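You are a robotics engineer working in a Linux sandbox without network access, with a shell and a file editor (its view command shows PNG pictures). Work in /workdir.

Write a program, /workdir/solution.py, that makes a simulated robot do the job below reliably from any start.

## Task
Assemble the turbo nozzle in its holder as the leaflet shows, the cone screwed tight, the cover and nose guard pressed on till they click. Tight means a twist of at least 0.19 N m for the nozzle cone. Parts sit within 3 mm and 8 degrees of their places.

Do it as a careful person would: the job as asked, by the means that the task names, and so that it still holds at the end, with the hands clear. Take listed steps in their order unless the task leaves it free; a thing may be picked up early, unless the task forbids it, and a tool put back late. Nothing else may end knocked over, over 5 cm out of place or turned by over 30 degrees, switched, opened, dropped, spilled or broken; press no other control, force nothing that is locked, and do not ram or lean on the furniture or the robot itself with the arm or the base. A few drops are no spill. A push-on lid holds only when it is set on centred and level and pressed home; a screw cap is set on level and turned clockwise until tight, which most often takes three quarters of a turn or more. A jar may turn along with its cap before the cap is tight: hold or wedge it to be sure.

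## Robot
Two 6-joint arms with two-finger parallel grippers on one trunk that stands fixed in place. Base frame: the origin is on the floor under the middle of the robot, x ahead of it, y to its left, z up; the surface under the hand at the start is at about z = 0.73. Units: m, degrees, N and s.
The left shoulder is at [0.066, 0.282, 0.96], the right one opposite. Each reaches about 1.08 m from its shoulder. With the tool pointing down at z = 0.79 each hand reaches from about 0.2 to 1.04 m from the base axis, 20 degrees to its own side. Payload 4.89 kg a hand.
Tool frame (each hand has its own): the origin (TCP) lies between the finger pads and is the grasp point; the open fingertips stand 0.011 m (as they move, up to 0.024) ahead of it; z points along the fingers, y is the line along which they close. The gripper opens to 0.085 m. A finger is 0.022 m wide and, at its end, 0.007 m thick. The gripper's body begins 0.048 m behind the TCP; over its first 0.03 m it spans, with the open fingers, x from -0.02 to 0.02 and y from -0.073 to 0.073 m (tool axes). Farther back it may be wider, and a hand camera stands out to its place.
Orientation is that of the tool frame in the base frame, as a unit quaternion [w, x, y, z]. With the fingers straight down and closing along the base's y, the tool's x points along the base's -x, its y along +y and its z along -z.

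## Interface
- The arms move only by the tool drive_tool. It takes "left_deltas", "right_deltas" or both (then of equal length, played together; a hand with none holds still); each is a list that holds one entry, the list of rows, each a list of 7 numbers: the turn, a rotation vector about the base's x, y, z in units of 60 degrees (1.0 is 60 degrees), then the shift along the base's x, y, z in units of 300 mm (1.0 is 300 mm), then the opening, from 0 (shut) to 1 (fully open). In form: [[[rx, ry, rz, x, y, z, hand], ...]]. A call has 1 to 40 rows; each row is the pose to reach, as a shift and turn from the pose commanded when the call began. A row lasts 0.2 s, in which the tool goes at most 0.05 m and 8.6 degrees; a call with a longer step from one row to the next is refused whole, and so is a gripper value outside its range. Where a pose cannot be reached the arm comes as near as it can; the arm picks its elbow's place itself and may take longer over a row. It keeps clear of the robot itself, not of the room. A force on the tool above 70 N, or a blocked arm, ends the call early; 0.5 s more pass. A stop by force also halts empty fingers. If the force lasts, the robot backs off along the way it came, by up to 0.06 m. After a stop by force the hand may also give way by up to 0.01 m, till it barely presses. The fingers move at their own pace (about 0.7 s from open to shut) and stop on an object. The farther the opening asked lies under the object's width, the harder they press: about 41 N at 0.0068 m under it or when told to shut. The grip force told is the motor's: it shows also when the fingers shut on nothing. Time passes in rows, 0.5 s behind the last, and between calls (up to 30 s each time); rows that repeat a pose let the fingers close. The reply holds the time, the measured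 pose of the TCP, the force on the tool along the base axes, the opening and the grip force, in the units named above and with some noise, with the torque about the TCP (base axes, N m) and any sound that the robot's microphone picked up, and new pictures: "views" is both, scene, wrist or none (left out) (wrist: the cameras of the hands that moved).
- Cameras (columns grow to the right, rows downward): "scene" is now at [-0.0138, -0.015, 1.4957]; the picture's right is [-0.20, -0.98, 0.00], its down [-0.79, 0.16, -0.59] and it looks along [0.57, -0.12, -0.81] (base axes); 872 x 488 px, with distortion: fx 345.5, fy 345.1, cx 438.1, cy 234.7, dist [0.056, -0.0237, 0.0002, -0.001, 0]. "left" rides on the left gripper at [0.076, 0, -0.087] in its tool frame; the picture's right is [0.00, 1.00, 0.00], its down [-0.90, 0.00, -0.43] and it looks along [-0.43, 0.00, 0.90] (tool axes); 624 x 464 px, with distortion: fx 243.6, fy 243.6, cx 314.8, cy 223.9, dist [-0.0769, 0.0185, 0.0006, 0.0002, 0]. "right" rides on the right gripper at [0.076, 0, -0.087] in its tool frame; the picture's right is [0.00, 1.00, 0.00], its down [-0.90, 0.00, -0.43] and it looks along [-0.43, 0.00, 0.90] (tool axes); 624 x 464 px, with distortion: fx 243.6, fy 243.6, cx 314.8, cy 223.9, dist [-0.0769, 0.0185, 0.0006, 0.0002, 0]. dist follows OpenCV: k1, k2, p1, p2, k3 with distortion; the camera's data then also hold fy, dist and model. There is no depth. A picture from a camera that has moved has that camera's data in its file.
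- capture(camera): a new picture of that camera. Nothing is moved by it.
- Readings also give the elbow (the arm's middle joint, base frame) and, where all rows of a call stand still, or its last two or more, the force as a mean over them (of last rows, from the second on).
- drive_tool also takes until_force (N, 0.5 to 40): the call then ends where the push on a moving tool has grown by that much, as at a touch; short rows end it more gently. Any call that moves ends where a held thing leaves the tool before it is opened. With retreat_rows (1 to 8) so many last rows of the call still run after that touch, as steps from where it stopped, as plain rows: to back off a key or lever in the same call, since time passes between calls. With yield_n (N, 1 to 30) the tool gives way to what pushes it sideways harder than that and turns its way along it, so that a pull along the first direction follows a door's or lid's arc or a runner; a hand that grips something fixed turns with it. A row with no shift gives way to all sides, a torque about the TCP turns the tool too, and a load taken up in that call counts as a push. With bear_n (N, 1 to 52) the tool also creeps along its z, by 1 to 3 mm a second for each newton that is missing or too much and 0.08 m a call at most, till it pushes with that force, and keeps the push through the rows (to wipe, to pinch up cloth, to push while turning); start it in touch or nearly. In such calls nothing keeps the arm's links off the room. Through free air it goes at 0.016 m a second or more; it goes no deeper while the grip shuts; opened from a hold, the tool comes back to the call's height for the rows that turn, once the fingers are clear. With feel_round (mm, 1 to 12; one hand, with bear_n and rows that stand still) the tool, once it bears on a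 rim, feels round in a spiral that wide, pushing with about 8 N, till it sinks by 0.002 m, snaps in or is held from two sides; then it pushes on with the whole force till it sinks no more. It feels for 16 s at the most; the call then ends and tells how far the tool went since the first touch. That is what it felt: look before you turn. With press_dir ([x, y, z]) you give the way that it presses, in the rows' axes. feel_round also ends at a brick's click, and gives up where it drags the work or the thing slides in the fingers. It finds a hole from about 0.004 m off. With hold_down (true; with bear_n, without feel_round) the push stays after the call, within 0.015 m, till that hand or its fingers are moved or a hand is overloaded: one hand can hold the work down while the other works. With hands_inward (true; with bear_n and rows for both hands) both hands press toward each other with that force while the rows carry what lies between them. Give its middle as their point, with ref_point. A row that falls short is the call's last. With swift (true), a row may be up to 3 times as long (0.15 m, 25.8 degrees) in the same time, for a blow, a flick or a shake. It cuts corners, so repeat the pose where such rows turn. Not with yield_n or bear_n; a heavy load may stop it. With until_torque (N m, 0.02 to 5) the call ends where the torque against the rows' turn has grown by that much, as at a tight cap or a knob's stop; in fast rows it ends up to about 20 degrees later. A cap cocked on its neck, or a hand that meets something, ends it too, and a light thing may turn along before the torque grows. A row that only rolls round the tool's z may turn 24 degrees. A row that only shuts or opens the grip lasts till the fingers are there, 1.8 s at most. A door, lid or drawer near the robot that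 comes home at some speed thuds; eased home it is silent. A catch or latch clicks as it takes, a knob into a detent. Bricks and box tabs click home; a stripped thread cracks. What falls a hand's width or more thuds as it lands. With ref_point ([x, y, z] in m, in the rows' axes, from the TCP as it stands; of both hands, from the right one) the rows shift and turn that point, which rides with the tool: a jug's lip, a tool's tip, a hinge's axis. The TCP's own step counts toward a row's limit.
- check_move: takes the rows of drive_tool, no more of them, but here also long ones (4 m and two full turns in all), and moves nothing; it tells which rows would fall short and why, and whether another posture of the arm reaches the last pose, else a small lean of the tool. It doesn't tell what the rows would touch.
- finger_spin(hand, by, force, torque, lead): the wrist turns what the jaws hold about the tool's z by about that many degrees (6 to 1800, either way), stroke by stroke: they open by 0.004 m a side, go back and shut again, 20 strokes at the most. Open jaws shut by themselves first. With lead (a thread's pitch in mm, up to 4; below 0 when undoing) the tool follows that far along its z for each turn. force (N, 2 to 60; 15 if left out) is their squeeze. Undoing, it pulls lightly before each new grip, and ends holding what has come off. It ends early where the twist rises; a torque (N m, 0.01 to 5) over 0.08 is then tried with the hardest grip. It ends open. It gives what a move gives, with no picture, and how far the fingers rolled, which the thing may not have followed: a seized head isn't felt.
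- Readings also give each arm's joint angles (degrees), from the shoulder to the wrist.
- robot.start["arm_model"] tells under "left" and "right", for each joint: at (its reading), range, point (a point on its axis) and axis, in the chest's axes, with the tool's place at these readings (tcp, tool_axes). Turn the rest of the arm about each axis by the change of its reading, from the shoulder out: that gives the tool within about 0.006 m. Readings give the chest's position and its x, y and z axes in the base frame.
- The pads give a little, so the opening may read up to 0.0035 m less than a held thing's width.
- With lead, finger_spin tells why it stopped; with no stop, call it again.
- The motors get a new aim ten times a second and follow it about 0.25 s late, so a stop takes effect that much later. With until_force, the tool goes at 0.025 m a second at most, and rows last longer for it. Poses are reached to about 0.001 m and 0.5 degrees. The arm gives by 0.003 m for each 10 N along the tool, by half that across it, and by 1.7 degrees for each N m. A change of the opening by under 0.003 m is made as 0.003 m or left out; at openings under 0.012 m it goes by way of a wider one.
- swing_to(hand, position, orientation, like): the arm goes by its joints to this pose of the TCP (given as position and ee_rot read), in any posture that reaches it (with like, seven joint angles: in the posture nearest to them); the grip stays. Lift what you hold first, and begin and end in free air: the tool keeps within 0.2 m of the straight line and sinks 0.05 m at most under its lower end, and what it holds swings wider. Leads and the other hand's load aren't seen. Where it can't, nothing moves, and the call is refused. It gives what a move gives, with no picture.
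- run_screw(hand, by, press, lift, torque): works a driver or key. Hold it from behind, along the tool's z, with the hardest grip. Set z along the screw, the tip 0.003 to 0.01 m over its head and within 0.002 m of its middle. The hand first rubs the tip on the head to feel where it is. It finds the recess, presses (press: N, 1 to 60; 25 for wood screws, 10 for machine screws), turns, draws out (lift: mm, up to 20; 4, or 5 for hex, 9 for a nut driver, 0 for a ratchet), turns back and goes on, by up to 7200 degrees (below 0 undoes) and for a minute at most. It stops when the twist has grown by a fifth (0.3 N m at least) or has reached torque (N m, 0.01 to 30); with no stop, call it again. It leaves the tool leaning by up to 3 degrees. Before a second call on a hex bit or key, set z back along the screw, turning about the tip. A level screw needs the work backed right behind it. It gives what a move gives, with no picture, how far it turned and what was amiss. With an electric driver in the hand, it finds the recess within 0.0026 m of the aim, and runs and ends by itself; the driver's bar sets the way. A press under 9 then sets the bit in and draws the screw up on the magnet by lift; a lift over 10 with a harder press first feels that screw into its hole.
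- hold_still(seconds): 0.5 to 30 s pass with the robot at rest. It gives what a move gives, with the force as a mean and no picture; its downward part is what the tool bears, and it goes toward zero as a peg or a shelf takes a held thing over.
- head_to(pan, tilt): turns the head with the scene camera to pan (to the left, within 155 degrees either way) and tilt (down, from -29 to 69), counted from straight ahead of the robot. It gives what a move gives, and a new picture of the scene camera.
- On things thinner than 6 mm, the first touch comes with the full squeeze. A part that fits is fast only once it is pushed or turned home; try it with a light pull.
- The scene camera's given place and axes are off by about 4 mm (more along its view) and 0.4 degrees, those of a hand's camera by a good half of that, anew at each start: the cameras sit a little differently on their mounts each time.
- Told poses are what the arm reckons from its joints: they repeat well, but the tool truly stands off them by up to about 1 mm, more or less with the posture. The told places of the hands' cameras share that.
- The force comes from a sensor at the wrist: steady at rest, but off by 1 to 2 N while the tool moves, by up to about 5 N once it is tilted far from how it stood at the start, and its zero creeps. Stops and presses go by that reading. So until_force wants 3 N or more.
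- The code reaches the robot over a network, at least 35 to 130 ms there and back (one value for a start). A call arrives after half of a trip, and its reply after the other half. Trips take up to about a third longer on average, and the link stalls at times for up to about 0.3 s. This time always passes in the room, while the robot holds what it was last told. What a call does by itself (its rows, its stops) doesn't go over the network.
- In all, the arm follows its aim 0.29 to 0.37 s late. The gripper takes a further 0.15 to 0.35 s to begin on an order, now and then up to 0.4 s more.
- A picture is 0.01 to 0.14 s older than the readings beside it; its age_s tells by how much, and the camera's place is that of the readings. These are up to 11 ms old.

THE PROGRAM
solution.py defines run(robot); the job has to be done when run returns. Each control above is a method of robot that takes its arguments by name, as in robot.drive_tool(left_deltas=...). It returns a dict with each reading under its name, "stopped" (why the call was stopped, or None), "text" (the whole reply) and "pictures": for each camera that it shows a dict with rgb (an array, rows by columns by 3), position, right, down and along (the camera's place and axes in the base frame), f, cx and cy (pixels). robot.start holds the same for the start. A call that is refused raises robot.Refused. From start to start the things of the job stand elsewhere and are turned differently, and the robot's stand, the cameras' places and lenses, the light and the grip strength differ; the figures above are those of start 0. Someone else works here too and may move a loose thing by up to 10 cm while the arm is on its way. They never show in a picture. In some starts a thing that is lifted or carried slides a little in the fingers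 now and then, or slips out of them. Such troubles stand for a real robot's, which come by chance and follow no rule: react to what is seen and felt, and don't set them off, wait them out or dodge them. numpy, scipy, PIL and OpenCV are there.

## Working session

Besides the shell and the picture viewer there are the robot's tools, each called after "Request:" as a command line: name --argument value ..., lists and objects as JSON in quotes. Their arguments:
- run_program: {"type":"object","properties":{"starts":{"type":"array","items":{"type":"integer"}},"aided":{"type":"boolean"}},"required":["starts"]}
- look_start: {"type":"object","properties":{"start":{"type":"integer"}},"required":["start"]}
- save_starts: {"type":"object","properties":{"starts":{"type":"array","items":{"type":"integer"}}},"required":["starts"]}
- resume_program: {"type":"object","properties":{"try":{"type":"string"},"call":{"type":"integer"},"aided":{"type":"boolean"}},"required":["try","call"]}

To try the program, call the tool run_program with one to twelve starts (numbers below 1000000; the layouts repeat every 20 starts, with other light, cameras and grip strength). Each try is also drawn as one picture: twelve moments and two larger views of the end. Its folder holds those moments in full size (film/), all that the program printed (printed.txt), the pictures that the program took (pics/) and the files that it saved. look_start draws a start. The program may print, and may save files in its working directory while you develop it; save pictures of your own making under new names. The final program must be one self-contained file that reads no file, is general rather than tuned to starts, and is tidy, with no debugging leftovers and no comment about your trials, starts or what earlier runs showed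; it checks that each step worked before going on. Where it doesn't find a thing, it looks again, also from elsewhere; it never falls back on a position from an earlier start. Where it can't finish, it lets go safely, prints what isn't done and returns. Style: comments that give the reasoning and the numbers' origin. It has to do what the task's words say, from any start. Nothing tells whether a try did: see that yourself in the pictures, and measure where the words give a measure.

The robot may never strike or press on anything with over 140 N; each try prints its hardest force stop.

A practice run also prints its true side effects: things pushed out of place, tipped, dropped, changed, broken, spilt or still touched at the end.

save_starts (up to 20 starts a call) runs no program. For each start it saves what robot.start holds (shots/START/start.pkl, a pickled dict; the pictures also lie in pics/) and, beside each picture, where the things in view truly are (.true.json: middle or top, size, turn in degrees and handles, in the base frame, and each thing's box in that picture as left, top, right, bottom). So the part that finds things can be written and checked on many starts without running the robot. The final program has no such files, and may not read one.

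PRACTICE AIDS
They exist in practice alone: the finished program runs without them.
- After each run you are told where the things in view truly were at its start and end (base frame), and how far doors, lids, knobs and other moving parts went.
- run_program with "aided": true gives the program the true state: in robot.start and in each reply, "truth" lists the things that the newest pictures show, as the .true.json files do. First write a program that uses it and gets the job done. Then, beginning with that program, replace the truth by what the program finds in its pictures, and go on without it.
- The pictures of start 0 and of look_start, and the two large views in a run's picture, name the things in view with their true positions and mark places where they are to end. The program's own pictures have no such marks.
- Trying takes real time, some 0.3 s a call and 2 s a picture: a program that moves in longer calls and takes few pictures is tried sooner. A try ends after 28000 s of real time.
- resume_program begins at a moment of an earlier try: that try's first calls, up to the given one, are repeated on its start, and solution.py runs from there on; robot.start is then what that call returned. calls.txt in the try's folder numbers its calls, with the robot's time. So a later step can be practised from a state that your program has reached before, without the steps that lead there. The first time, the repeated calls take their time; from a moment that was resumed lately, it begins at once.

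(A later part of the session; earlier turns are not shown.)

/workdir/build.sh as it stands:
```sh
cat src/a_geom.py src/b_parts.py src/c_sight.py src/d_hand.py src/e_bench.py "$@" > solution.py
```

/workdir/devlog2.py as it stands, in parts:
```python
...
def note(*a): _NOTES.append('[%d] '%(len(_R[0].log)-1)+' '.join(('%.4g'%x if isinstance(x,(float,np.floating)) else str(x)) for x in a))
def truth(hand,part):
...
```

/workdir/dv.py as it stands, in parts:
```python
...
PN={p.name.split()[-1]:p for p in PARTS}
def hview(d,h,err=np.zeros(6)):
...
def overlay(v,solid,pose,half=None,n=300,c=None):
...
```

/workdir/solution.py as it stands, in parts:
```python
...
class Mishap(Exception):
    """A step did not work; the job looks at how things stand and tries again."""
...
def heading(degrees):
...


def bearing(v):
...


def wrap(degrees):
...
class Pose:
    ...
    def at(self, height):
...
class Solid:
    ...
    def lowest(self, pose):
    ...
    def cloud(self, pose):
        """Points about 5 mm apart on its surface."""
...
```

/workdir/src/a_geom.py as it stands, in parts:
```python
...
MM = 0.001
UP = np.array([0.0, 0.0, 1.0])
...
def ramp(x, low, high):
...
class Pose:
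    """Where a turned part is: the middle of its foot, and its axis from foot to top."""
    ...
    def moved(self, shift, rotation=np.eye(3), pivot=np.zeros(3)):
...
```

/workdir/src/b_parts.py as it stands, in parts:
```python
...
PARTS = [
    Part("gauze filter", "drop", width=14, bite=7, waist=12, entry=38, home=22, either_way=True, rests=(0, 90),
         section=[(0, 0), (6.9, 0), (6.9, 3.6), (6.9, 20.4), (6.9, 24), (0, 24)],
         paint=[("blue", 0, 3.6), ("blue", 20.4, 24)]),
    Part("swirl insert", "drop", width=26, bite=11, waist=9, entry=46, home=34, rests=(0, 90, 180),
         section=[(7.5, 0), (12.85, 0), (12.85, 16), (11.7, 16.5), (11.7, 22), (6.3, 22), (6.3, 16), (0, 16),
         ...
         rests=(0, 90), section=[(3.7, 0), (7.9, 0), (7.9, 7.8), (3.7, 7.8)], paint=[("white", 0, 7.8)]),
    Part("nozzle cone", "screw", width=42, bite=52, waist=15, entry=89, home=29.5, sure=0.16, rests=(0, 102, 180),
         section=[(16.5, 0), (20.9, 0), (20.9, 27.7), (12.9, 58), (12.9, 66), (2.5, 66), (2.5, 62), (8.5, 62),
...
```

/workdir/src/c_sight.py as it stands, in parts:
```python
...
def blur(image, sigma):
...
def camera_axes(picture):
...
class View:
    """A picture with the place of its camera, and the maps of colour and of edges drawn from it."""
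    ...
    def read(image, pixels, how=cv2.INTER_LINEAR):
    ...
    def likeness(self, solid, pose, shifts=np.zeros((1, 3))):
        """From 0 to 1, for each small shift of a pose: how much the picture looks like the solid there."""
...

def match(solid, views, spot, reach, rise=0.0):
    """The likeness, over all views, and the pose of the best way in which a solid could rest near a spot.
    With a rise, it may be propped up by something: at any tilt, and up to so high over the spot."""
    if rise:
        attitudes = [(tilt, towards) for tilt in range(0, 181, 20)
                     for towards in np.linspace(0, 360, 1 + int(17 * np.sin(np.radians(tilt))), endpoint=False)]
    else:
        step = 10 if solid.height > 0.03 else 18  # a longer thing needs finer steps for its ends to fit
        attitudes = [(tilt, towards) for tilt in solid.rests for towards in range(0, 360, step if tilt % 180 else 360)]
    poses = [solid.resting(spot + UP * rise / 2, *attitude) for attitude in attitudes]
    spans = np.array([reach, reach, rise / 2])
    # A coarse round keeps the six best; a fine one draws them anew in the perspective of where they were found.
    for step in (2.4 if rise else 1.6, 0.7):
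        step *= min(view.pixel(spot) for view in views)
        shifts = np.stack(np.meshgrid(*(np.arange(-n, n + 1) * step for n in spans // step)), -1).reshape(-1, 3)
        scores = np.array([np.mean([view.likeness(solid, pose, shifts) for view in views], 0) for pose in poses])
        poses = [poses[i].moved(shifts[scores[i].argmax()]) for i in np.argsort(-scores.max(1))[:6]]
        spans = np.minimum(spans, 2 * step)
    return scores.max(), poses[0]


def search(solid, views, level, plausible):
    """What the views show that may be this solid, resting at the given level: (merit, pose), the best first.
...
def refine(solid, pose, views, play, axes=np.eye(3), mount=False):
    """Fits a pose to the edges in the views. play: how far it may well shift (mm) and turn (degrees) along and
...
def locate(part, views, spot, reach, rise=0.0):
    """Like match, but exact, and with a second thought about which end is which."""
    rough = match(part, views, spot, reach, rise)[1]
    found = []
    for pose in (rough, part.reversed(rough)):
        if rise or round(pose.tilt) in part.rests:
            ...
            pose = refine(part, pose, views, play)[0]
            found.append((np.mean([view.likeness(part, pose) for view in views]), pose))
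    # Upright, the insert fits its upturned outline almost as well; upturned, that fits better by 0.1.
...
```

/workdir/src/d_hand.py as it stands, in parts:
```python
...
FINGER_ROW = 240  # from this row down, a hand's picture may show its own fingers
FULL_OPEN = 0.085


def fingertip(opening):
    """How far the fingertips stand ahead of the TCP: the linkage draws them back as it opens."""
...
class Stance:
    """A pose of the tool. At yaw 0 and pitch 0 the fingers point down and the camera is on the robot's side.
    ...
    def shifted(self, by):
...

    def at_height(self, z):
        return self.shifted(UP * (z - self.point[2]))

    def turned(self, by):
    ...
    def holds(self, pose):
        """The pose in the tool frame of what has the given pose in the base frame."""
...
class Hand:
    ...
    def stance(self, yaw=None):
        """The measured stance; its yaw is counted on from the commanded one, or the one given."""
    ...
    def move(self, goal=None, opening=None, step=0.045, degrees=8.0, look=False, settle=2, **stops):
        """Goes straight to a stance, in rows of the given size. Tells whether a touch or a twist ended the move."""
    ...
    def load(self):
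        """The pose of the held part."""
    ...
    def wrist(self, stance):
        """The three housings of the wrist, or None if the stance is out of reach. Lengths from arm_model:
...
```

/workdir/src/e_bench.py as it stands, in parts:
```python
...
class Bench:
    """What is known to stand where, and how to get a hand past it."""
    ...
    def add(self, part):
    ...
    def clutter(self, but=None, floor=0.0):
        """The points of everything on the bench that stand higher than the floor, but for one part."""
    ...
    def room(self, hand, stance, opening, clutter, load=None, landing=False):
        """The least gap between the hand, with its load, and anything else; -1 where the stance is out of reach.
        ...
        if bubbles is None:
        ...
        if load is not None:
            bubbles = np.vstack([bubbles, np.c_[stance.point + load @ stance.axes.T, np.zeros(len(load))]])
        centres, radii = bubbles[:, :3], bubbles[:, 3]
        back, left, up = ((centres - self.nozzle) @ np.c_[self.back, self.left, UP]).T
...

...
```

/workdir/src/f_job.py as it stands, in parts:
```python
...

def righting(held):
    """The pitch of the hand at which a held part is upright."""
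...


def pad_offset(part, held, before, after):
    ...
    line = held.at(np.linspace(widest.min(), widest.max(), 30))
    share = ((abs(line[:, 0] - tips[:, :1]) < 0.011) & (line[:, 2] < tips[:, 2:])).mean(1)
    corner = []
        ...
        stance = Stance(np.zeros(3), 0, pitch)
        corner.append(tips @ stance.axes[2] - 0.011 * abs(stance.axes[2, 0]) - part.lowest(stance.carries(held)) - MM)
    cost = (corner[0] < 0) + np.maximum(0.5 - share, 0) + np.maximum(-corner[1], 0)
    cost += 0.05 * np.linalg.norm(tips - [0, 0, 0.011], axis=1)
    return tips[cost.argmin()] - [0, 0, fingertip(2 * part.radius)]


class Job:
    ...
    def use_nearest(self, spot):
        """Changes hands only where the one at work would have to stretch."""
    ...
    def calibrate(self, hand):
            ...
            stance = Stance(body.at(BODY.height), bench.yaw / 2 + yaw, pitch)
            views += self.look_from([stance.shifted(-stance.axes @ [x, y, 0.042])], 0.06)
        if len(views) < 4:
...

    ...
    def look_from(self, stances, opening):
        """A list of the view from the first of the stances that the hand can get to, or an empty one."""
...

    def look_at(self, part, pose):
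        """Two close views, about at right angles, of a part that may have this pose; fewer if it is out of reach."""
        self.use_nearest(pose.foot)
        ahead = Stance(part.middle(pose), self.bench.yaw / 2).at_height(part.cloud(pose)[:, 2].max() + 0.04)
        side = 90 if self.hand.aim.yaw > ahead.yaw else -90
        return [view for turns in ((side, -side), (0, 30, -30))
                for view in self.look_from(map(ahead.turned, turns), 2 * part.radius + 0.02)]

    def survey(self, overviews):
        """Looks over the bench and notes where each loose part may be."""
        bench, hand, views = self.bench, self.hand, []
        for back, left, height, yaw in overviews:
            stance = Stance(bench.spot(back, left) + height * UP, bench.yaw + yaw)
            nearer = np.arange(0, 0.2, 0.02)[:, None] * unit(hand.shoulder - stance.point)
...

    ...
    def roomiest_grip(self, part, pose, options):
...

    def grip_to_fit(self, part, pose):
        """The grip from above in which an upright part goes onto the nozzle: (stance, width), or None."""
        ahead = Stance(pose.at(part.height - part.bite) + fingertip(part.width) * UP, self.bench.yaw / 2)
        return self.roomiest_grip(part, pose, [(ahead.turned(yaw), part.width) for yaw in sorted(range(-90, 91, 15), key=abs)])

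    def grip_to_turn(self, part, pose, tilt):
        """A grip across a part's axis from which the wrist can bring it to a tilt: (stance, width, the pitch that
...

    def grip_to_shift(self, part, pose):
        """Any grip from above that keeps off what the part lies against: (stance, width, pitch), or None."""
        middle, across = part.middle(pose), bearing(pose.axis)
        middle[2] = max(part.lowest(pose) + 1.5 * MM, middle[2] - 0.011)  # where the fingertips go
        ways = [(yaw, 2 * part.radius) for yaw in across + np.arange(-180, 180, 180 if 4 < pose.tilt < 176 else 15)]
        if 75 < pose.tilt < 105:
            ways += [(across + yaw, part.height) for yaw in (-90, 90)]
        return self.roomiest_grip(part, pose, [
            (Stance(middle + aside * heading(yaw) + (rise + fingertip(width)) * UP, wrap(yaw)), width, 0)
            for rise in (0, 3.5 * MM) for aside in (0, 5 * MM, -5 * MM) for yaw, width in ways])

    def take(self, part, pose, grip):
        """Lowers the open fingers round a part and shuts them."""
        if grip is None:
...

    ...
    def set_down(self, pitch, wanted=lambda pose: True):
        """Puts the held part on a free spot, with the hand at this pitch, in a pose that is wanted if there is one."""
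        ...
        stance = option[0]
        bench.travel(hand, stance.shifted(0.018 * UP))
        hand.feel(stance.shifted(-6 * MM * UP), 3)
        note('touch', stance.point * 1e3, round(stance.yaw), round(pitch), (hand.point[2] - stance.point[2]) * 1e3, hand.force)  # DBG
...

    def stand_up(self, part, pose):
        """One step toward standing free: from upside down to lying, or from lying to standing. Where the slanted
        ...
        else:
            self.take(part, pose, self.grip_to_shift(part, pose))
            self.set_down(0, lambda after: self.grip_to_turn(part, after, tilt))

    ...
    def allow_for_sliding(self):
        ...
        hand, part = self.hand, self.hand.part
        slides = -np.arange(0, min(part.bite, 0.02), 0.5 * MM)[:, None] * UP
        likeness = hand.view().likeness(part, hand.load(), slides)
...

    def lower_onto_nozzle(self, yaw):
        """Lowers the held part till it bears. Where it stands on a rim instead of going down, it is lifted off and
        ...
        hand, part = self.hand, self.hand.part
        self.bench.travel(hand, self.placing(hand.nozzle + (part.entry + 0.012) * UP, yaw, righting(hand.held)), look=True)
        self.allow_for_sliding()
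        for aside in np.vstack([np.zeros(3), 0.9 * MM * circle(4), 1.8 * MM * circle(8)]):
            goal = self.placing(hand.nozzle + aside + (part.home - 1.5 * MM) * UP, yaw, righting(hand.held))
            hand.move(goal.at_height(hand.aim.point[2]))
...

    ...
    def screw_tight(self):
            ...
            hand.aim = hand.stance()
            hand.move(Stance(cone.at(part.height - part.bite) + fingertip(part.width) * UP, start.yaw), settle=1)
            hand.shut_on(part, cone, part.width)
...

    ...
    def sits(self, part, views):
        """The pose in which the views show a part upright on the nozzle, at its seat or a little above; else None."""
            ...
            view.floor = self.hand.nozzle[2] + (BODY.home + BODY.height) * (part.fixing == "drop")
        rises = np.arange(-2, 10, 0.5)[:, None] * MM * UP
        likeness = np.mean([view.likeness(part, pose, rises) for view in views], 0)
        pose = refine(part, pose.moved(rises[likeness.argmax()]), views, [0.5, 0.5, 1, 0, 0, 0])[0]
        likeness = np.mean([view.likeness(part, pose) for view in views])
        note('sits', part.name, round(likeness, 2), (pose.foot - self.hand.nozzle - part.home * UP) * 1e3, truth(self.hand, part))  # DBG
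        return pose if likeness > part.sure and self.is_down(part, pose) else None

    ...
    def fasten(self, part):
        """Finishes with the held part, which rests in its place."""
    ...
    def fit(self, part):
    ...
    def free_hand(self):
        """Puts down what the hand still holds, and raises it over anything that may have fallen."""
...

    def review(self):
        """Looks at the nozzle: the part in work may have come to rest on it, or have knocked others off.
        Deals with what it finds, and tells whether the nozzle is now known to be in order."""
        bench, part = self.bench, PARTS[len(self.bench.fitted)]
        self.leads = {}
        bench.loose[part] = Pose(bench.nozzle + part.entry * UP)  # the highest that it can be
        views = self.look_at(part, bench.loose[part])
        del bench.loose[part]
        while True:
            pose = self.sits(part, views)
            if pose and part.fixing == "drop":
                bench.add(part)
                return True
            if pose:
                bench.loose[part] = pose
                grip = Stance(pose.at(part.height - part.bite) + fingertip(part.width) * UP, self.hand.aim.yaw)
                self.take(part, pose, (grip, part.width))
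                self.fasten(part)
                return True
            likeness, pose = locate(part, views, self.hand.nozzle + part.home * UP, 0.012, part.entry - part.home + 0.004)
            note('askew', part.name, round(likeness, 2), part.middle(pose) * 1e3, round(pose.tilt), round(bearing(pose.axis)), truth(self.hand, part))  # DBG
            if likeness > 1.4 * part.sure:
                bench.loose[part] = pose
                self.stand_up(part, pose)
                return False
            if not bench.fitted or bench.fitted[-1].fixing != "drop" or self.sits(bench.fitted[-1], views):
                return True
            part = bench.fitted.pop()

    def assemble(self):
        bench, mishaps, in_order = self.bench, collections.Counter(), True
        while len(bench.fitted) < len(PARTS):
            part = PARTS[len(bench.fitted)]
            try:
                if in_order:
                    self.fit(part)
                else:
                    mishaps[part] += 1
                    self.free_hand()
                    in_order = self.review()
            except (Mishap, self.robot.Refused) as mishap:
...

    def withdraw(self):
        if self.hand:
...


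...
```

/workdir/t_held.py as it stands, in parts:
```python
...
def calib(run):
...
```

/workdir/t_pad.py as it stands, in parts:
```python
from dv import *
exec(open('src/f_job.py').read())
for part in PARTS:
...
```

View /workdir/runs/031_start49/film.png

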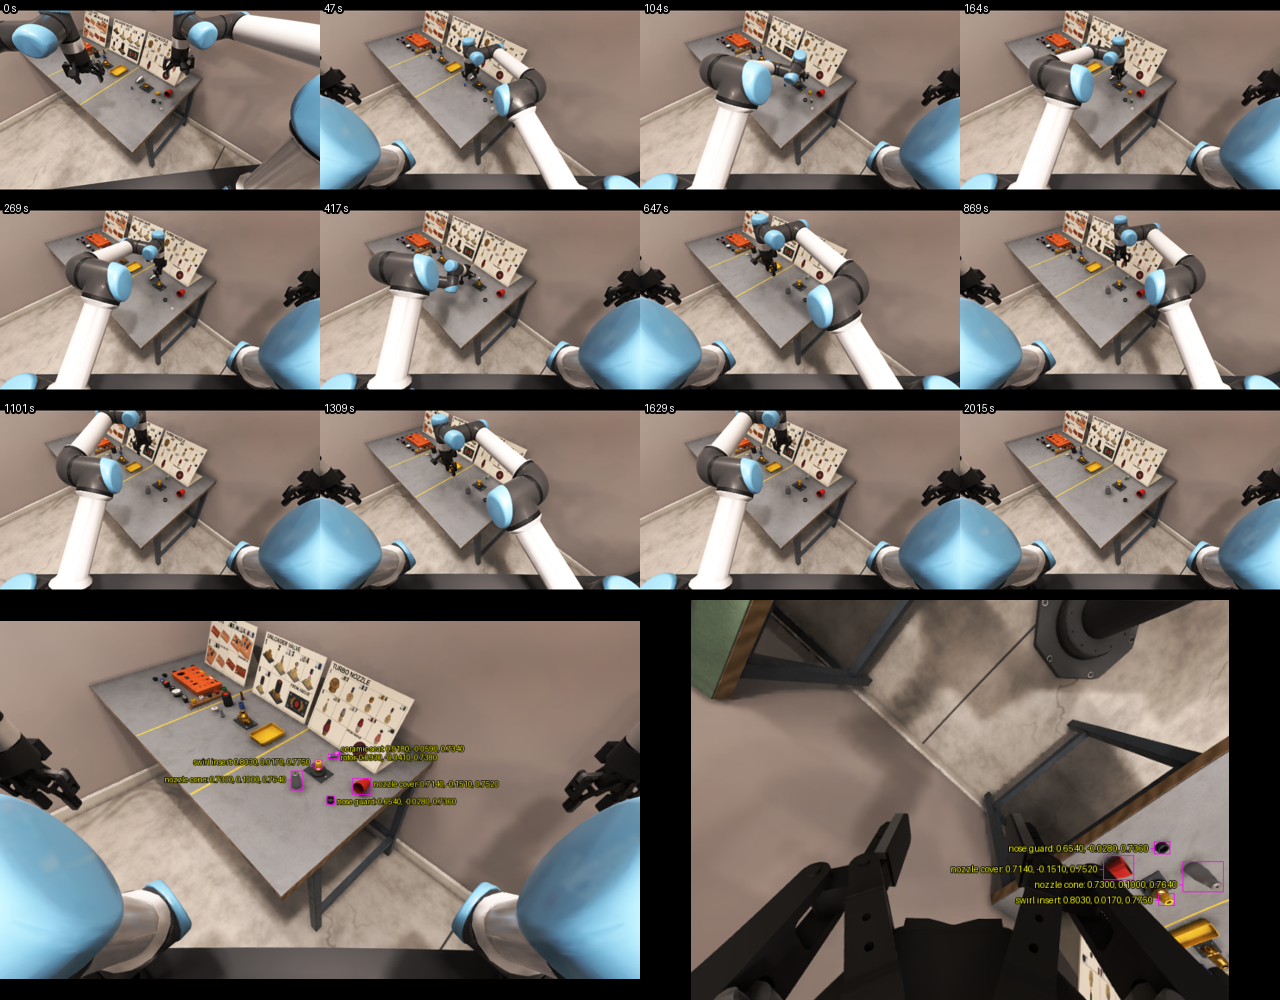

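```bash
cd /workdir; cat > t_a.py <<'E'
from dv import *
exec(open('t_held.py').read().split('for run in sys')[0])
out=[]
for run,i in (('031_start48',133),('031_start49',147),('030_start22',127),('030_start23',122),('031_start46',204)):
    log=pickle.load(open(f'runs/{run}/log.pkl','rb')); E=calib(run)
    n,k,d=log[i]; part=PN['cone' if '46' not in run else 'cover']
    h='left' if 'left_deltas' in k else 'right'
    v=hview(d,h,E[h]); t=[t for t in d['truth'] if t['name']==part.name][0]
    if '49' in run: print([(t['name'],t['centre']) for t in d['truth']])
    pose=Pose(np.array(t['centre'])-UP*part.height/2)
    out.append(overlay(v,part,pose,half=.05,n=360))
    s=np.arange(12,-12,-1.)[:,None]*MM*UP
    print((v.likeness(part,pose,s)*100).round().astype(int))
cv2.imwrite('v/held.png',np.hstack(out))
log=pickle.load(open(f'runs/031_start49/log.pkl','rb'))
class R: start=log[0][2]
p=log[5][2]['pictures']['scene']; sc=View(p,p['position'],camera_axes(p))
b=Bench(sc,np.array([.803,.018,.73])); print(b.yaw,b.leaflet)
for side in('left','right'):
    h=Hand(R,side)
    for yaw in (-22-90,-22,-22+90,-52,8):
        st=Stance([.893,-.041,.786],yaw)
        print(side,yaw,[round(b.room(h,st.shifted(r*UP),.036,b.clutter())*1e3) for r in np.arange(0,.15,.02)])
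E
python3 t_a.py
```

```text
[15 15 16 16 14 14 16 22 28 37 44 45 40 30 22 15  8  0  0  0  0  0  0  0]
[('gauze filter', [0.803, 0.017, 0.765]), ('swirl insert', [0.804, 0.017, 0.777]), ('rotor', [0.813, 0.01, 0.8]), ('ceramic seat', [0.821, 0.004, 0.812]), ('nozzle cone', [0.803, 0.017, 0.853]), ('nozzle cover', [0.714, -0.151, 0.752]), ('nose guard', [0.654, -0.028, 0.736]), ('nozzle inlet body', [0.803, 0.018, 0.751]), ('leaflet', [1.012, -0.137, 0.863]), ('yellow tray', [1.036, 0.251, 0.741])]
[ 9 10 11 11 11 13 14 18 23 26 30 33 31 25 18 15 13 11 10 10  9  7  0  0]
[ 9 10 11 12 13 14 15 16 18 23 29 32 30 25 18 13 12 10  7  0  9 11 11 11]
[12 11 10 11 12 14 15 18 23 30 35 34 29 20 13 10 10  9  7  0  0  0  0  0]
[18 18 19 20 21 24 27 31 37 43 48 53 56 58 58 58 56 53 50 47 45 43 42 39]
-49.0 0.1580000000000001
left -112 [-1000, -1000, -1000, -1000, -1000, -1000, -1000, -1000]
left -22 [-1000, -1000, -1000, -1000, -1000, -1000, -1000, -1000]
left 68 [-1000, -1000, -1000, -1000, -1000, -1000, -1000, -1000]
left -52 [-1000, -1000, -1000, -1000, -1000, -1000, -1000, -1000]
left 8 [-1000, -1000, -1000, -1000, -1000, -1000, -1000, -1000]
right -112 [-1000, -1000, -1000, -1000, -1000, -1000, -1000, -1000]
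right -22 [-1000, -1000, -1000, -1000, -1000, -1000, -1000, -1000]
right 68 [-1000, -1000, -1000, -1000, -1000, -1000, -1000, -1000]
right -52 [-1000, -1000, -1000, -1000, -1000, -1000, -1000, -1000]
right 8 [-1000, -1000, -1000, -1000, -1000, -1000, -1000, -1000]
```

View /workdir/v/held.png

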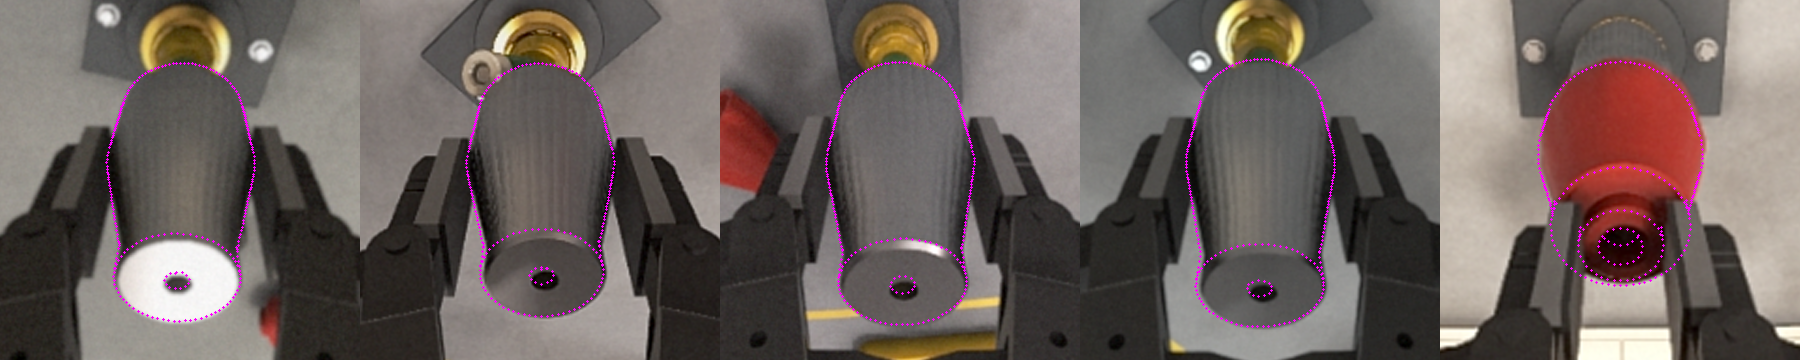

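```bash
cd /workdir; cat > t_a.py <<'E'
from dv import *
log=pickle.load(open(f'runs/031_start49/log.pkl','rb'))
class R: start=log[0][2]
print(R.start['chest position'],R.start['chest axes'])
for side in('left','right'):
    m=R.start['arm_model'][side]
    print({k:(np.array(v).round(3).tolist()) for k,v in m.items()})
    h=Hand(R,side); print(h.shoulder)
    for x in (.8,.85,.87,.89,.9):
        w=h.wrist(Stance([x,-.041,.786],0)); print(x,None if w is None else (w*1e3).round().tolist(), None if w is None else np.linalg.norm(w[0]-h.shoulder))
E
python3 t_a.py
```

```text
[0.0001, 0.0001, 0.9597] [[1.0, -0.0002, 0.0], [0.0002, 1.0, 0.0], [0.0, 0.0, 1.0]]Traceback (most recent call last):
  File "/workdir/t_a.py", line 7, in <module>
    print({k:(np.array(v).round(3).tolist()) for k,v in m.items()})
              ~~~~~~~~~~~~~~~~~^^^
numpy._core._exceptions._UFuncOutputCastingError: Cannot cast ufunc 'multiply' output from dtype('float64') to dtype('bool') with casting rule 'same_kind'
```

```bash
cd /workdir; sed -i 's/print({k:.*/print({k:v for k,v in m.items()} if side=="right" else "")/' t_a.py; python3 t_a.py
```

```text
[0.0001, 0.0001, 0.9597] [[1.0, -0.0002, 0.0], [0.0002, 1.0, 0.0], [0.0, 0.0, 1.0]]

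[0.06 0.42 0.96]
0.8 [[761.0, 121.0, 1028.0], [708.0, -2.0, 1028.0], [800.0, -41.0, 1028.0]] 0.7645146089404791
0.85 None None
0.87 None None
0.89 None None
0.9 None None
{'at': [15.12, 6.47, 0.0, 94.41, 100.98, 90.02, 15.06], 'range': [[-170.0, 170.0], [-95.0, 112.0], [0.0, 0.0], [2.0, 164.0], [-66.0, 273.0], [-170.0, 170.0], [-175.0, 175.0]], 'point': [[0.06, -0.42, 0.0], [0.024, -0.2868, 0.0], [0.024, -0.2868, 0.0], [0.1044, -0.4008, 0.4223], [0.476, -0.3004, 0.3483], [0.4429, -0.1778, 0.3483], [0.5396, -0.1517, 0.2484]], 'axis': [[0.0, 0.0, 1.0], [-0.2608, 0.9654, 0.0], [0.0, 0.0, 0.0], [-0.2608, 0.9654, 0.0], [0.2608, -0.9654, 0.0], [-0.9654, -0.2608, -0.0016], [0.0017, 0.0001, -1.0]], 'slides': [False, False, False, False, False, False, False], 'tcp': [0.5399, -0.1517, 0.1064], 'tool_axes': [[-1.0, -0.0011, -0.0017], [-0.0011, 1.0, 0.0001], [0.0017, 0.0001, -1.0]]}
[ 0.06 -0.42  0.96]
0.8 [[746.0, -199.0, 1028.0], [705.0, -72.0, 1028.0], [800.0, -41.0, 1028.0]] 0.7236335351742987
0.85 [[793.0, -198.0, 1028.0], [754.0, -70.0, 1028.0], [850.0, -41.0, 1028.0]] 0.7688061248768883
0.87 [[812.0, -198.0, 1028.0], [774.0, -69.0, 1028.0], [870.0, -41.0, 1028.0]] 0.7870208328224826
0.89 None None
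0.9 None None
```

```bash
cd /workdir; cat > t_a.py <<'E'
from dv import *
exec(open('t_held.py').read().split('for run in sys')[0])
import collections
res=collections.defaultdict(list)
for d_ in sorted(glob.glob('runs/03[01]*')):
    run=d_.split('/')[1]
    log=pickle.load(open(f'runs/{run}/log.pkl','rb')); E=calib(run)
    for l in open(f'runs/{run}/notes.txt'):
        m=re.match(r'\[(\d+)\] slid ',l)
        if not m: continue
        name=[n for n in PN if n in l][0]; part=PN[name]
        n,k,d=log[int(m[1])]
        h='left' if 'left_deltas' in k else 'right'
        v=hview(d,h,E[h]); t=[t for t in d['truth'] if t['name']==part.name][0]
        off=np.array(re.search(r'off\[(.*?)\]',l)[1].split(),float)
        # reckoned x,y (as the program has them), true z
        q=np.roll(d[h+'_ee_rot'],-1); A=Rotation.from_quat(q).as_matrix()
        c=np.array(t['centre'])-A@(off*[1,1,0])*1e-3
        pose=Pose(c-UP*part.height/2)
        s=np.arange(10,-10.1,-.5)
        L=np.array([v.likeness(part,pose.moved(x*MM*UP))[0] for x in s])
        res[name].append((s[L.argmax()],L.max(),L[s==0][0],L[s==4][0],L[s==-4][0]))
for n,r in res.items():
    print(n); print(np.array(r).T)
E
python3 t_a.py
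```

```text
filter
[[-1.   -1.   -2.5  -2.5  -1.   -0.5  -1.   -2.   -0.5  -0.5   0.   -0.5 ]
 [ 0.58  0.6   0.56  0.55  0.57  0.51  0.43  0.45  0.53  0.58  0.51  0.58]
 [ 0.55  0.56  0.46  0.43  0.53  0.51  0.41  0.37  0.53  0.57  0.51  0.57]
 [ 0.28  0.29  0.22  0.23  0.25  0.24  0.2   0.14  0.24  0.31  0.28  0.32]
 [ 0.35  0.4   0.48  0.49  0.4   0.3   0.24  0.38  0.28  0.31  0.22  0.26]]
insert
[[ 1.   -1.    1.    1.   -1.   -0.5  -1.   -1.    0.5  -1.    0.5   0.  ]
 [ 0.62  0.67  0.56  0.55  0.63  0.65  0.56  0.59  0.6   0.7   0.63  0.61]
 [ 0.57  0.65  0.52  0.51  0.61  0.65  0.54  0.57  0.59  0.67  0.63  0.61]
 [ 0.48  0.31  0.39  0.37  0.29  0.34  0.27  0.33  0.47  0.34  0.36  0.34]
 [ 0.25  0.43  0.28  0.23  0.34  0.37  0.35  0.32  0.29  0.46  0.34  0.31]]
rotor
[[ 0.   -1.   -0.5   0.    0.    0.5   1.    1.    1.    0.5   1.    1.  ]
 [ 0.43  0.52  0.53  0.37  0.51  0.45  0.42  0.56  0.51  0.54  0.52  0.51]
 [ 0.43  0.48  0.52  0.37  0.51  0.45  0.38  0.49  0.45  0.51  0.48  0.47]
 [ 0.    0.    0.    0.19  0.22  0.    0.2   0.42  0.    0.2   0.2   0.28]
 [ 0.22  0.32  0.3   0.2   0.27  0.26  0.21  0.28  0.29  0.23  0.26  0.28]]
seat
[[10.    1.    1.5   2.    0.5   0.5   1.    0.   -7.    1.5   1.5   0.5 ]
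 [ 0.09  0.05  0.19  0.15  0.15  0.21  0.21  0.11  0.18  0.22  0.18  0.16]
 [ 0.    0.    0.13  0.    0.15  0.2   0.16  0.11  0.16  0.15  0.16  0.15]
 [ 0.    0.    0.    0.    0.    0.    0.    0.    0.    0.    0.    0.  ]
 [ 0.    0.    0.    0.    0.    0.    0.    0.    0.    0.    0.    0.  ]]
cone
[[0.5  0.   0.   1.   0.5  0.5  1.   0.5  1.   1.5  0.5  0.5  2.5 ]
 [0.31 0.36 0.45 0.29 0.29 0.41 0.53 0.44 0.45 0.49 0.32 0.45 0.31]
 [0.3  0.36 0.45 0.25 0.28 0.37 0.45 0.43 0.4  0.32 0.31 0.43 0.23]
 [0.2  0.17 0.2  0.2  0.15 0.21 0.27 0.22 0.24 0.3  0.19 0.26 0.27]
 [0.16 0.16 0.16 0.12 0.14 0.17 0.19 0.18 0.16 0.17 0.14 0.18 0.17]]
cover
[[-1.5   0.5  -1.5   2.    1.    1.    0.   -0.5   0.    1.    0.5 ]
 [ 0.53  0.39  0.36  0.12  0.16  0.23  0.59  0.57  0.57  0.22  0.61]
 [ 0.51  0.39  0.35  0.08  0.15  0.22  0.59  0.57  0.57  0.21  0.61]
 [ 0.4   0.3   0.21  0.1   0.1   0.2   0.44  0.44  0.45  0.16  0.47]
 [ 0.44  0.35  0.32  0.    0.    0.17  0.54  0.44  0.46  0.16  0.48]]
guard
[[ 1.    1.   -0.5   1.5  -1.    1.    1.    0.5   1.    0.    0.5 ]
 [ 0.43  0.45  0.42  0.42  0.44  0.42  0.44  0.41  0.4   0.46  0.43]
 [ 0.39  0.41  0.41  0.35  0.39  0.37  0.4   0.41  0.39  0.46  0.42]
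 [ 0.24  0.27  0.17  0.25  0.18  0.21  0.24  0.17  0.24  0.19  0.23]
 [ 0.15  0.18  0.18  0.15  0.28  0.15  0.14  0.2   0.13  0.18  0.16]]
```

```bash
cd /workdir; cat >> dv.py <<'E'
import re
def calib(run):
    e={}
    for l in open(f'runs/{run}/notes.txt'):
        m=re.match(r'\[\d+\] calibrated (\w+) \d+ \[.*?\] \[(.*?)\] \[(.*?)\] \[(.*?)\]',l)
        if m: e[m[1]]=np.r_[np.array(m[3].split(),float)*1e-3,np.radians(np.array(m[4].split(),float))]; e[m[1]+'_n']=np.array(m[2].split(),float)*1e-3
    return e
def lastviews(log,i,E,n=2):
    vs=[]
    while len(vs)<n:
        d=log[i][2]
        for h in d.get('pictures',{}):
            if h in E: vs.append(hview(d,h,E[h])); hh=h
        i-=1
    return vs[::-1],E[hh+'_n']
def records(pat,kind):
    for d_ in sorted(glob.glob(f'runs/{pat}*')):
        run=d_.split('/')[1]; log=None
        for l in open(f'runs/{run}/notes.txt'):
            m=re.match(r'\[(\d+)\] '+kind,l)
            if m:
                if log is None: log=pickle.load(open(f'runs/{run}/log.pkl','rb')); E=calib(run)
                yield run,log,E,int(m[1]),l.strip()
E
cat > t_cone.py <<'E'
from dv import *
import multiprocessing as mp
cone=PN['cone']
def variant(v,k):
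    v=copy.copy(v); v.colours=dict(v.colours)
    rgb=v.lens['rgb'].astype(np.float32); logs=np.log(blur(rgb,.7)+10)
    red, blue = (c - np.median(c) for c in (logs[..., 0] - logs[..., 1], logs[..., 2] - logs[..., 1]))
    plain = 1 - ramp(np.hypot(red, blue), 0.2, 0.35)
    if k==1: v.colours['steel']=plain
    if k==2: v.colours['steel']=.5*plain+.5*v.colours['steel']
    return v
def job(a):
    kind,vs,spot,rise,tag=a
    return kind,tag,[locate(cone,[variant(v,k) for v in vs],spot,.012 if rise else .015,rise)[0] for k in range(3)]
J=[]
for run,log,E,i,l in records('03[01]','seen'):
    vs,nz=lastviews(log,i,E); c=np.array(re.search(r'\[([^\]]*)\] tilt',l)[1].split(),float)*1e-3; c[2]=nz[2]
    if 'cone' in l: J.append(('true',vs,c,0,run))
    elif ('cover' in l or 'guard' in l or 'seat' in l) and run[-1] in '0159': J.append(('false '+l.split()[3],vs,c,0,run))
for run,log,E,i,l in records('03[01]','(sits ceramic|askew nozzle cone)'):
    vs,nz=lastviews(log,i,E); J.append(('nozzle',vs,nz+cone.home*UP,cone.entry-cone.home+.004,run))
with mp.Pool(4) as p: R=p.map(job,J)
for kind in sorted({r[0] for r in R}):
    print(kind); print(np.sort(np.array([r[2] for r in R if r[0]==kind]).T,1))
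E
nproc; OMP_NUM_THREADS=1 timeout 560 python3 t_cone.py
```

```text
2bash:  4805 Killed                     OMP_NUM_THREADS=1 timeout 560 python3 t_cone.py
```

```bash
cd /workdir; free -g | head -2; python3 - <<'E'
s=open('t_cone.py').read()
s=s.replace("J=[]","class JJ(list):\n    def append(s,a): list.append(s,job(a))\nJ=JJ()").replace("with mp.Pool(4) as p: R=p.map(job,J)","R=J")
open('t_cone.py','w').write(s)
E
time OMP_NUM_THREADS=1 timeout 570 python3 t_cone.py
```

```text
               total        used        free      shared  buff/cache   available
Mem:               3           0           3           0           0           3
real	9m30.012s
user	9m55.970s
sys	0m20.141s
```

```bash
cd /workdir; python3 - <<'E'
s=open('t_cone.py').read()
s=s.replace("list.append(s,job(a))","t=time.time(); list.append(s,job(a)); print(s[-1][0],s[-1][1],np.array(s[-1][2]),round(time.time()-t),flush=True)")
open('t_cone.py','w').write(s)
E
(OMP_NUM_THREADS=1 python3 t_cone.py > t_cone.out 2>&1 &) ; sleep 500; cat t_cone.out
```

```text
true 030_start22 [0.48 0.43 0.46] 2
true 030_start22 [0.36 0.32 0.35] 2
true 030_start23 [0.35 0.29 0.33] 2
true 030_start23 [0.26 0.27 0.28] 2
false seat 031_start40 [0.1  0.1  0.11] 3
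true 031_start40 [0.3  0.23 0.27] 2
true 031_start40 [0.28 0.23 0.26] 2
false cover 031_start40 [0.05 0.04 0.04] 2
false cover 031_start40 [0.08 0.08 0.08] 2
false guard 031_start40 [0.1  0.1  0.08] 3
false seat 031_start41 [0.07 0.06 0.07] 3
true 031_start41 [0.41 0.34 0.38] 2
true 031_start41 [0.31 0.29 0.31] 2
false cover 031_start41 [0.11 0.08 0.1 ] 2
false cover 031_start41 [0.08 0.08 0.08] 2
false guard 031_start41 [0.12 0.08 0.1 ] 3
true 031_start44 [0.44 0.33 0.39] 2
true 031_start44 [0.34 0.32 0.34] 2
false seat 031_start45 [0.11 0.11 0.12] 3
true 031_start45 [0.39 0.28 0.34] 2
true 031_start45 [0.4  0.28 0.34] 2
true 031_start45 [0.31 0.27 0.29] 2
false cover 031_start45 [0.06 0.06 0.06] 2
false cover 031_start45 [0.12 0.08 0.1 ] 2
false cover 031_start45 [0.06 0.05 0.06] 2
false guard 031_start45 [0.11 0.1  0.1 ] 3
true 031_start46 [0.38 0.29 0.34] 2
true 031_start46 [0.32 0.29 0.31] 2
true 031_start47 [0.36 0.3  0.34] 2
true 031_start47 [0.27 0.26 0.27] 2
true 031_start48 [0.36 0.33 0.35] 2
true 031_start48 [0.24 0.23 0.24] 2
true 031_start48 [0.22 0.21 0.22] 2
false seat 031_start49 [0.07 0.12 0.12] 3
true 031_start49 [0.47 0.32 0.4 ] 2
true 031_start49 [0.35 0.26 0.31] 2
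true 031_start49 [0.36 0.32 0.36] 2
false seat 031_start50 [0.16 0.17 0.17] 3
true 031_start50 [0.36 0.3  0.33] 2
true 031_start50 [0.35 0.25 0.3 ] 2
true 031_start50 [0.29 0.28 0.29] 2
true 031_start50 [0.42 0.29 0.36] 2
true 031_start50 [0.29 0.29 0.3 ] 2
false cover 031_start50 [0.07 0.06 0.07] 2
false cover 031_start50 [0.1  0.08 0.08] 2
false guard 031_start50 [0.08 0.06 0.07] 3
false seat 031_start51 [0.11 0.1  0.11] 2
true 031_start51 [0.37 0.26 0.32] 2
true 031_start51 [0.35 0.35 0.36] 2
false cover 031_start51 [0.1  0.08 0.07] 2
false cover 031_start51 [0.08 0.07 0.08] 2
false cover 031_start51 [0.08 0.07 0.06] 2
false guard 031_start51 [0.07 0.09 0.07] 2
nozzle 030_start22 [0.13 0.12 0.12] 26
nozzle 030_start23 [0.11 0.1  0.09] 26
nozzle 031_start40 [0.11 0.09 0.11] 23
nozzle 031_start41 [0.1  0.13 0.09] 25
nozzle 031_start44 [0.13 0.11 0.11] 26
nozzle 031_start45 [0.12 0.13 0.13] 26
nozzle 031_start46 [0.13 0.11 0.1 ] 24
nozzle 031_start47 [0.11 0.14 0.14] 17
nozzle 031_start48 [0.07 0.12 0.11] 25
nozzle 031_start48 [0.14 0.14 0.14] 9
nozzle 031_start48 [0.14 0.14 0.14] 9
nozzle 031_start49 [0.1  0.14 0.1 ] 25
nozzle 031_start49 [0.16 0.12 0.15] 9
nozzle 031_start49 [0.16 0.12 0.15] 9
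nozzle 031_start49 [0.17 0.13 0.15] 9
nozzle 031_start49 [0.17 0.13 0.15] 8
nozzle 031_start49 [0.17 0.13 0.15] 7
nozzle 031_start50 [0.11 0.09 0.1 ] 20
nozzle 031_start50 [0.19 0.13 0.18] 7
nozzle 031_start50 [0.19 0.13 0.18] 7
nozzle 031_start51 [0.12 0.13 0.13] 22
false cover
[[0.05 0.06 0.06 0.07 0.08 0.08 0.08 0.08 0.1  0.1  0.11 0.12]
 [0.04 0.05 0.06 0.06 0.07 0.07 0.08 0.08 0.08 0.08 0.08 0.08]
 [0.04 0.06 0.06 0.06 0.07 0.07 0.08 0.08 0.08 0.08 0.1  0.1 ]]
false guard
[[0.07 0.08 0.1  0.11 0.12]
 [0.06 0.08 0.09 0.1  0.1 ]
 [0.07 0.07 0.08 0.1  0.1 ]]
false seat
[[0.07 0.07 0.1  0.11 0.11 0.16]
 [0.06 0.1  0.1  0.11 0.12 0.17]
 [0.07 0.11 0.11 0.12 0.12 0.17]]
nozzle
[[0.07 0.1  0.1  0.11 0.11 0.11 0.11 0.12 0.12 0.13 0.13 0.13 0.14 0.14 0.16 0.16 0.17 0.17 0.17 0.19 0.19]
 [0.09 0.09 0.1  0.11 0.11 0.12 0.12 0.12 0.12 0.13 0.13 0.13 0.13 0.13 0.13 0.13 0.13 0.14 0.14 0.14 0.14]
 [0.09 0.09 0.1  0.1  0.1  0.11 0.11 0.11 0.12 0.13 0.13 0.14 0.14 0.14 0.15 0.15 0.15 0.15 0.15 0.18 0.18]]
true
[[0.22 0.24 0.26 0.27 0.28 0.29 0.29 0.3  0.31 0.31 0.32 0.34 0.35 0.35 0.35 0.35 0.36 0.36 0.36 0.36 0.36 0.37 0.38 0.39 0.4  0.41 0.42 0.44 0.47 0.48]
 [0.21 0.23 0.23 0.23 0.25 0.26 0.26 0.26 0.27 0.27 0.28 0.28 0.28 0.29 0.29 0.29 0.29 0.29 0.29 0.3  0.3  0.32 0.32 0.32 0.32 0.33 0.33 0.34 0.35 0.43]
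 [0.22 0.24 0.26 0.27 0.27 0.28 0.29 0.29 0.3  0.3  0.31 0.31 0.31 0.32 0.33 0.33 0.34 0.34 0.34 0.34 0.34 0.35 0.35 0.36 0.36 0.36 0.38 0.39 0.4  0.46]]
```

```bash
cd /workdir; python3 - <<'E'
p='src/f_job.py'; s=open(p).read()
def rep(a,b,new):
    global s
    i=s.index(a); j=s.index(b,i); s=s[:i]+new+s[j:]
rep("    def look_at(","    def survey(",'''    def look_at(self, part, pose):
        """Two close views, about at right angles, of a part that may have this pose; fewer if it is out of reach."""
        self.use_nearest(pose.foot)
        middle, ahead = part.middle(pose), self.bench.yaw / 2
        standoff = part.cloud(pose)[:, 2].max() - middle[2] + 0.04
        side, outward = 90 if self.hand.aim.yaw > ahead else -90, bearing(middle - self.hand.shoulder)
        # The last of each is for far places: pointing outward adds some 0.09 m to the reach.
        choices = ([(ahead + side, 0), (ahead - side, 0), (outward + side / 2, -25)],
                   [(ahead, 0), (ahead + 30, 0), (ahead - 30, 0), (outward - side / 2, -25)])
        return [view for ways in choices
                for view in self.look_from((Stance(middle, *way).backed(standoff) for way in ways), 2 * part.radius + 0.02)]

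''')
rep("    def grip_to_shift(","    def take(",'''    def grip_to_shift(self, part, pose):
        """Any grip in reach that keeps off what the part lies against: (stance, width, pitch), or None."""
        tips, along = part.middle(pose), bearing(pose.axis)
        tips[2] = max(part.lowest(pose) + 1.5 * MM, tips[2] - PAD)
        ways = [(yaw, 2 * part.radius) for yaw in along + np.arange(-180, 180, 180 if 4 < pose.tilt < 176 else 15)]
        if 75 < pose.tilt < 105:
            ways += [(along + yaw, part.height) for yaw in (-90, 90)]
        # A pitched pad has a corner lower than its middle.
        return self.roomiest_grip(part, pose, [
            (Stance(tips + aside * MM * heading(yaw) + rise * MM * UP, wrap(yaw), pitch).backed(fingertip(width)), width, pitch)
            for pitch, rise in ((0, 0), (0, 3.5), (-20, 3.5), (20, 3.5)) for aside in (0, 5, -5) for yaw, width in ways])

''')
s=s.replace('''            self.take(part, pose, self.grip_to_shift(part, pose))
            self.set_down(0, lambda after: self.grip_to_turn(part, after, tilt))''','''            grip = self.grip_to_shift(part, pose)
            self.take(part, pose, grip)
            self.set_down(grip[2], lambda after: self.grip_to_turn(part, after, tilt))''')
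rep("        slides = -np.arange(0, min(part.bite","    def lower_onto_nozzle",'''        poses = [hand.load().moved(-slide * UP) for slide in np.arange(0, min(part.bite, SLIDE), 0.5 * MM)]
        view = hand.view()
        likeness = [view.likeness(part, pose)[0] for pose in poses]
        note('slid', part.name, 0.5 * np.argmax(likeness), round(max(likeness), 2), round(likeness[0], 2), hand.opening, truth(hand, part))  # DBG
        if max(likeness) > part.sure:
            hand.held = hand.stance().holds(poses[np.argmax(likeness)])

''')
s=s.replace("(part.entry + 0.012) * UP","(part.entry + SLIDE) * UP").replace("(part.home - 1.5 * MM) * UP","(part.home - 3 * MM) * UP")
s=s.replace("stance.shifted(0.018 * UP))\n        hand.feel","stance.shifted(SLIDE * UP))\n        hand.feel")
s=s.replace("views += self.look_from([stance.shifted(-stance.axes @ [x, y, 0.042])], 0.06)","views += self.look_from([stance.shifted(-stance.axes @ [x, y, 0.042])], 0.06)")
s=s.replace("< 0.011) & (line","< PAD) & (line").replace("- 0.011 * abs(stance.axes[2, 0])","- PAD * abs(stance.axes[2, 0])").replace("tips - [0, 0, 0.011]","tips - [0, 0, PAD]")
s=s.replace('''        rises = np.arange(-2, 10, 0.5)[:, None] * MM * UP
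        likeness = np.mean([view.likeness(part, pose, rises) for view in views], 0)
        pose = refine(part, pose.moved(rises[likeness.argmax()]), views, [0.5, 0.5, 1, 0, 0, 0])[0]
        likeness = np.mean([view.likeness(part, pose) for view in views])
''','''        pose = max((pose.moved(rise * MM * UP) for rise in range(-2, 10)), key=lambda each: likeness_in(views, part, each))
        pose = refine(part, pose, views, [0.5, 0.5, 1, 0, 0, 0])[0]
        likeness = likeness_in(views, part, pose)
''')
rep("    def review(","    def withdraw(",'''    def review(self):
        """Looks at the nozzle and deals with what it finds: the part in work may have come to rest on it,
        or have knocked others off."""
        bench, part = self.bench, PARTS[len(self.bench.fitted)]
        self.leads = {}
        bench.loose[part] = Pose(bench.nozzle + part.entry * UP)  # the highest that it can be
        views = self.look_at(part, bench.loose[part])
        del bench.loose[part]
        while True:
            pose = self.sits(part, views)
            if pose and part.fixing == "drop":
                return bench.add(part)
            if pose:
                bench.loose[part] = pose
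                self.take(part, pose, (self.over(part, pose, self.hand.aim.yaw), part.width))
                return self.fasten(part)
            likeness, pose = locate(part, views, self.hand.nozzle + part.home * UP, 0.012, part.entry - part.home + 0.004)
            note('askew', part.name, round(likeness, 2), part.middle(pose) * 1e3, round(pose.tilt), round(bearing(pose.axis)), truth(self.hand, part))  # DBG
            if likeness > 1.4 * part.sure:  # with so many poses to choose from, something always fits a little
                bench.loose[part] = pose
                self.stand_up(part, pose)
                raise Mishap("it lay askew on the nozzle")
            if not bench.fitted or bench.fitted[-1].fixing != "drop" or self.sits(bench.fitted[-1], views):
                return None
            part = bench.fitted.pop()

    def assemble(self):
        bench, mishaps, in_order = self.bench, collections.Counter(), True
        while len(bench.fitted) < len(PARTS):
            part = PARTS[len(bench.fitted)]
            try:
                if in_order:
                    self.fit(part)
                else:
                    self.free_hand()
                    self.review()
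                in_order = True
            except (Mishap, self.robot.Refused) as mishap:
                trouble, in_order = f"{part.name}: {mishap}", False
                note('MISHAP', trouble)  # DBG
                mishaps[trouble] += 1
                if mishaps[trouble] > 4 or sum(mishaps.values()) > 25:
                    raise Mishap(trouble) from mishap
                print(f"{trouble}; trying again.")

''')
s=s.replace('''    def grip_to_fit(self, part, pose):
        """The grip from above in which an upright part goes onto the nozzle: (stance, width), or None."""
        ahead = Stance(pose.at(part.height - part.bite) + fingertip(part.width) * UP, self.bench.yaw / 2)
        return self.roomiest_grip(part, pose, [(ahead.turned(yaw), part.width) for yaw in sorted(range(-90, 91, 15), key=abs)])
''','''    def grip_to_fit(self, part, pose):
        """The grip from above in which an upright part goes onto the nozzle: (stance, width), or None."""
        yaws = self.bench.yaw / 2 + np.array(sorted(range(-90, 91, 15), key=abs))
        return self.roomiest_grip(part, pose, [(from_above(part, pose, yaw), part.width) for yaw in yaws])
''')
s=s.replace("self.over(part, pose,","from_above(part, pose,")
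s=s.replace("hand.move(Stance(cone.at(part.height - part.bite) + fingertip(part.width) * UP, start.yaw), settle=1)","hand.move(from_above(part, cone, start.yaw), settle=1)")
s=s.replace('''def righting(held):''','''def from_above(part, pose, yaw):
    """The stance in which the fingers hold an upright part for fitting it."""
    return Stance(pose.at(part.height - part.bite), yaw).backed(fingertip(part.width))


def righting(held):''')
open(p,'w').write(s)

p='src/d_hand.py'; s=open(p).read()
s=s.replace('''    def at_height(self, z):''','''    def backed(self, by):
        return self.shifted(-by * self.axes[:, 2])

    def at_height(self, z):''')
s=s.replace("FULL_OPEN = 0.085\n","FULL_OPEN = 0.085\nPAD = 0.011  # half a finger's width\nSLIDE = 0.025  # how far a carried part may come to hang lower than it was taken; twice the most that was measured\n")
open(p,'w').write(s)

p='src/e_bench.py'; s=open(p).read()
s=s.replace('''            bubbles = np.vstack([bubbles, np.c_[stance.point + load @ stance.axes.T, np.zeros(len(load))]])
''','''            load = stance.point + load @ stance.axes.T
            load = load if landing else np.vstack([load, load - (SLIDE - self.MARGIN) * UP])
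            bubbles = np.vstack([bubbles, np.c_[load, np.zeros(len(load))]])
''')
open(p,'w').write(s)

p='src/c_sight.py'; s=open(p).read()
s=s.replace('''def match(solid,''','''def likeness_in(views, solid, pose):
    return np.mean([view.likeness(solid, pose) for view in views])


def match(solid,''').replace("found.append((np.mean([view.likeness(part, pose) for view in views]), pose))","found.append((likeness_in(views, part, pose), pose))")
open(p,'w').write(s)
p='src/b_parts.py'; s=open(p).read()
s=s.replace("sure=0.16","sure=0.18")
open(p,'w').write(s)
E
sh build.sh src/f_job.py devlog2.py; python3 -m pyflakes solution.py 2>&1 | head; cat runs/031_start49/calls.txt | sed -n '205,212p'
```

```text
python3.13: No module named pyflakes
205 543.1 s drive_tool
206 544.3 s drive_tool
207 545.2 s drive_tool
208 547.6 s drive_tool
209 549.8 s drive_tool
210 554.9 s drive_tool
211 563.5 s drive_tool
212 566.1 s drive_tool
```

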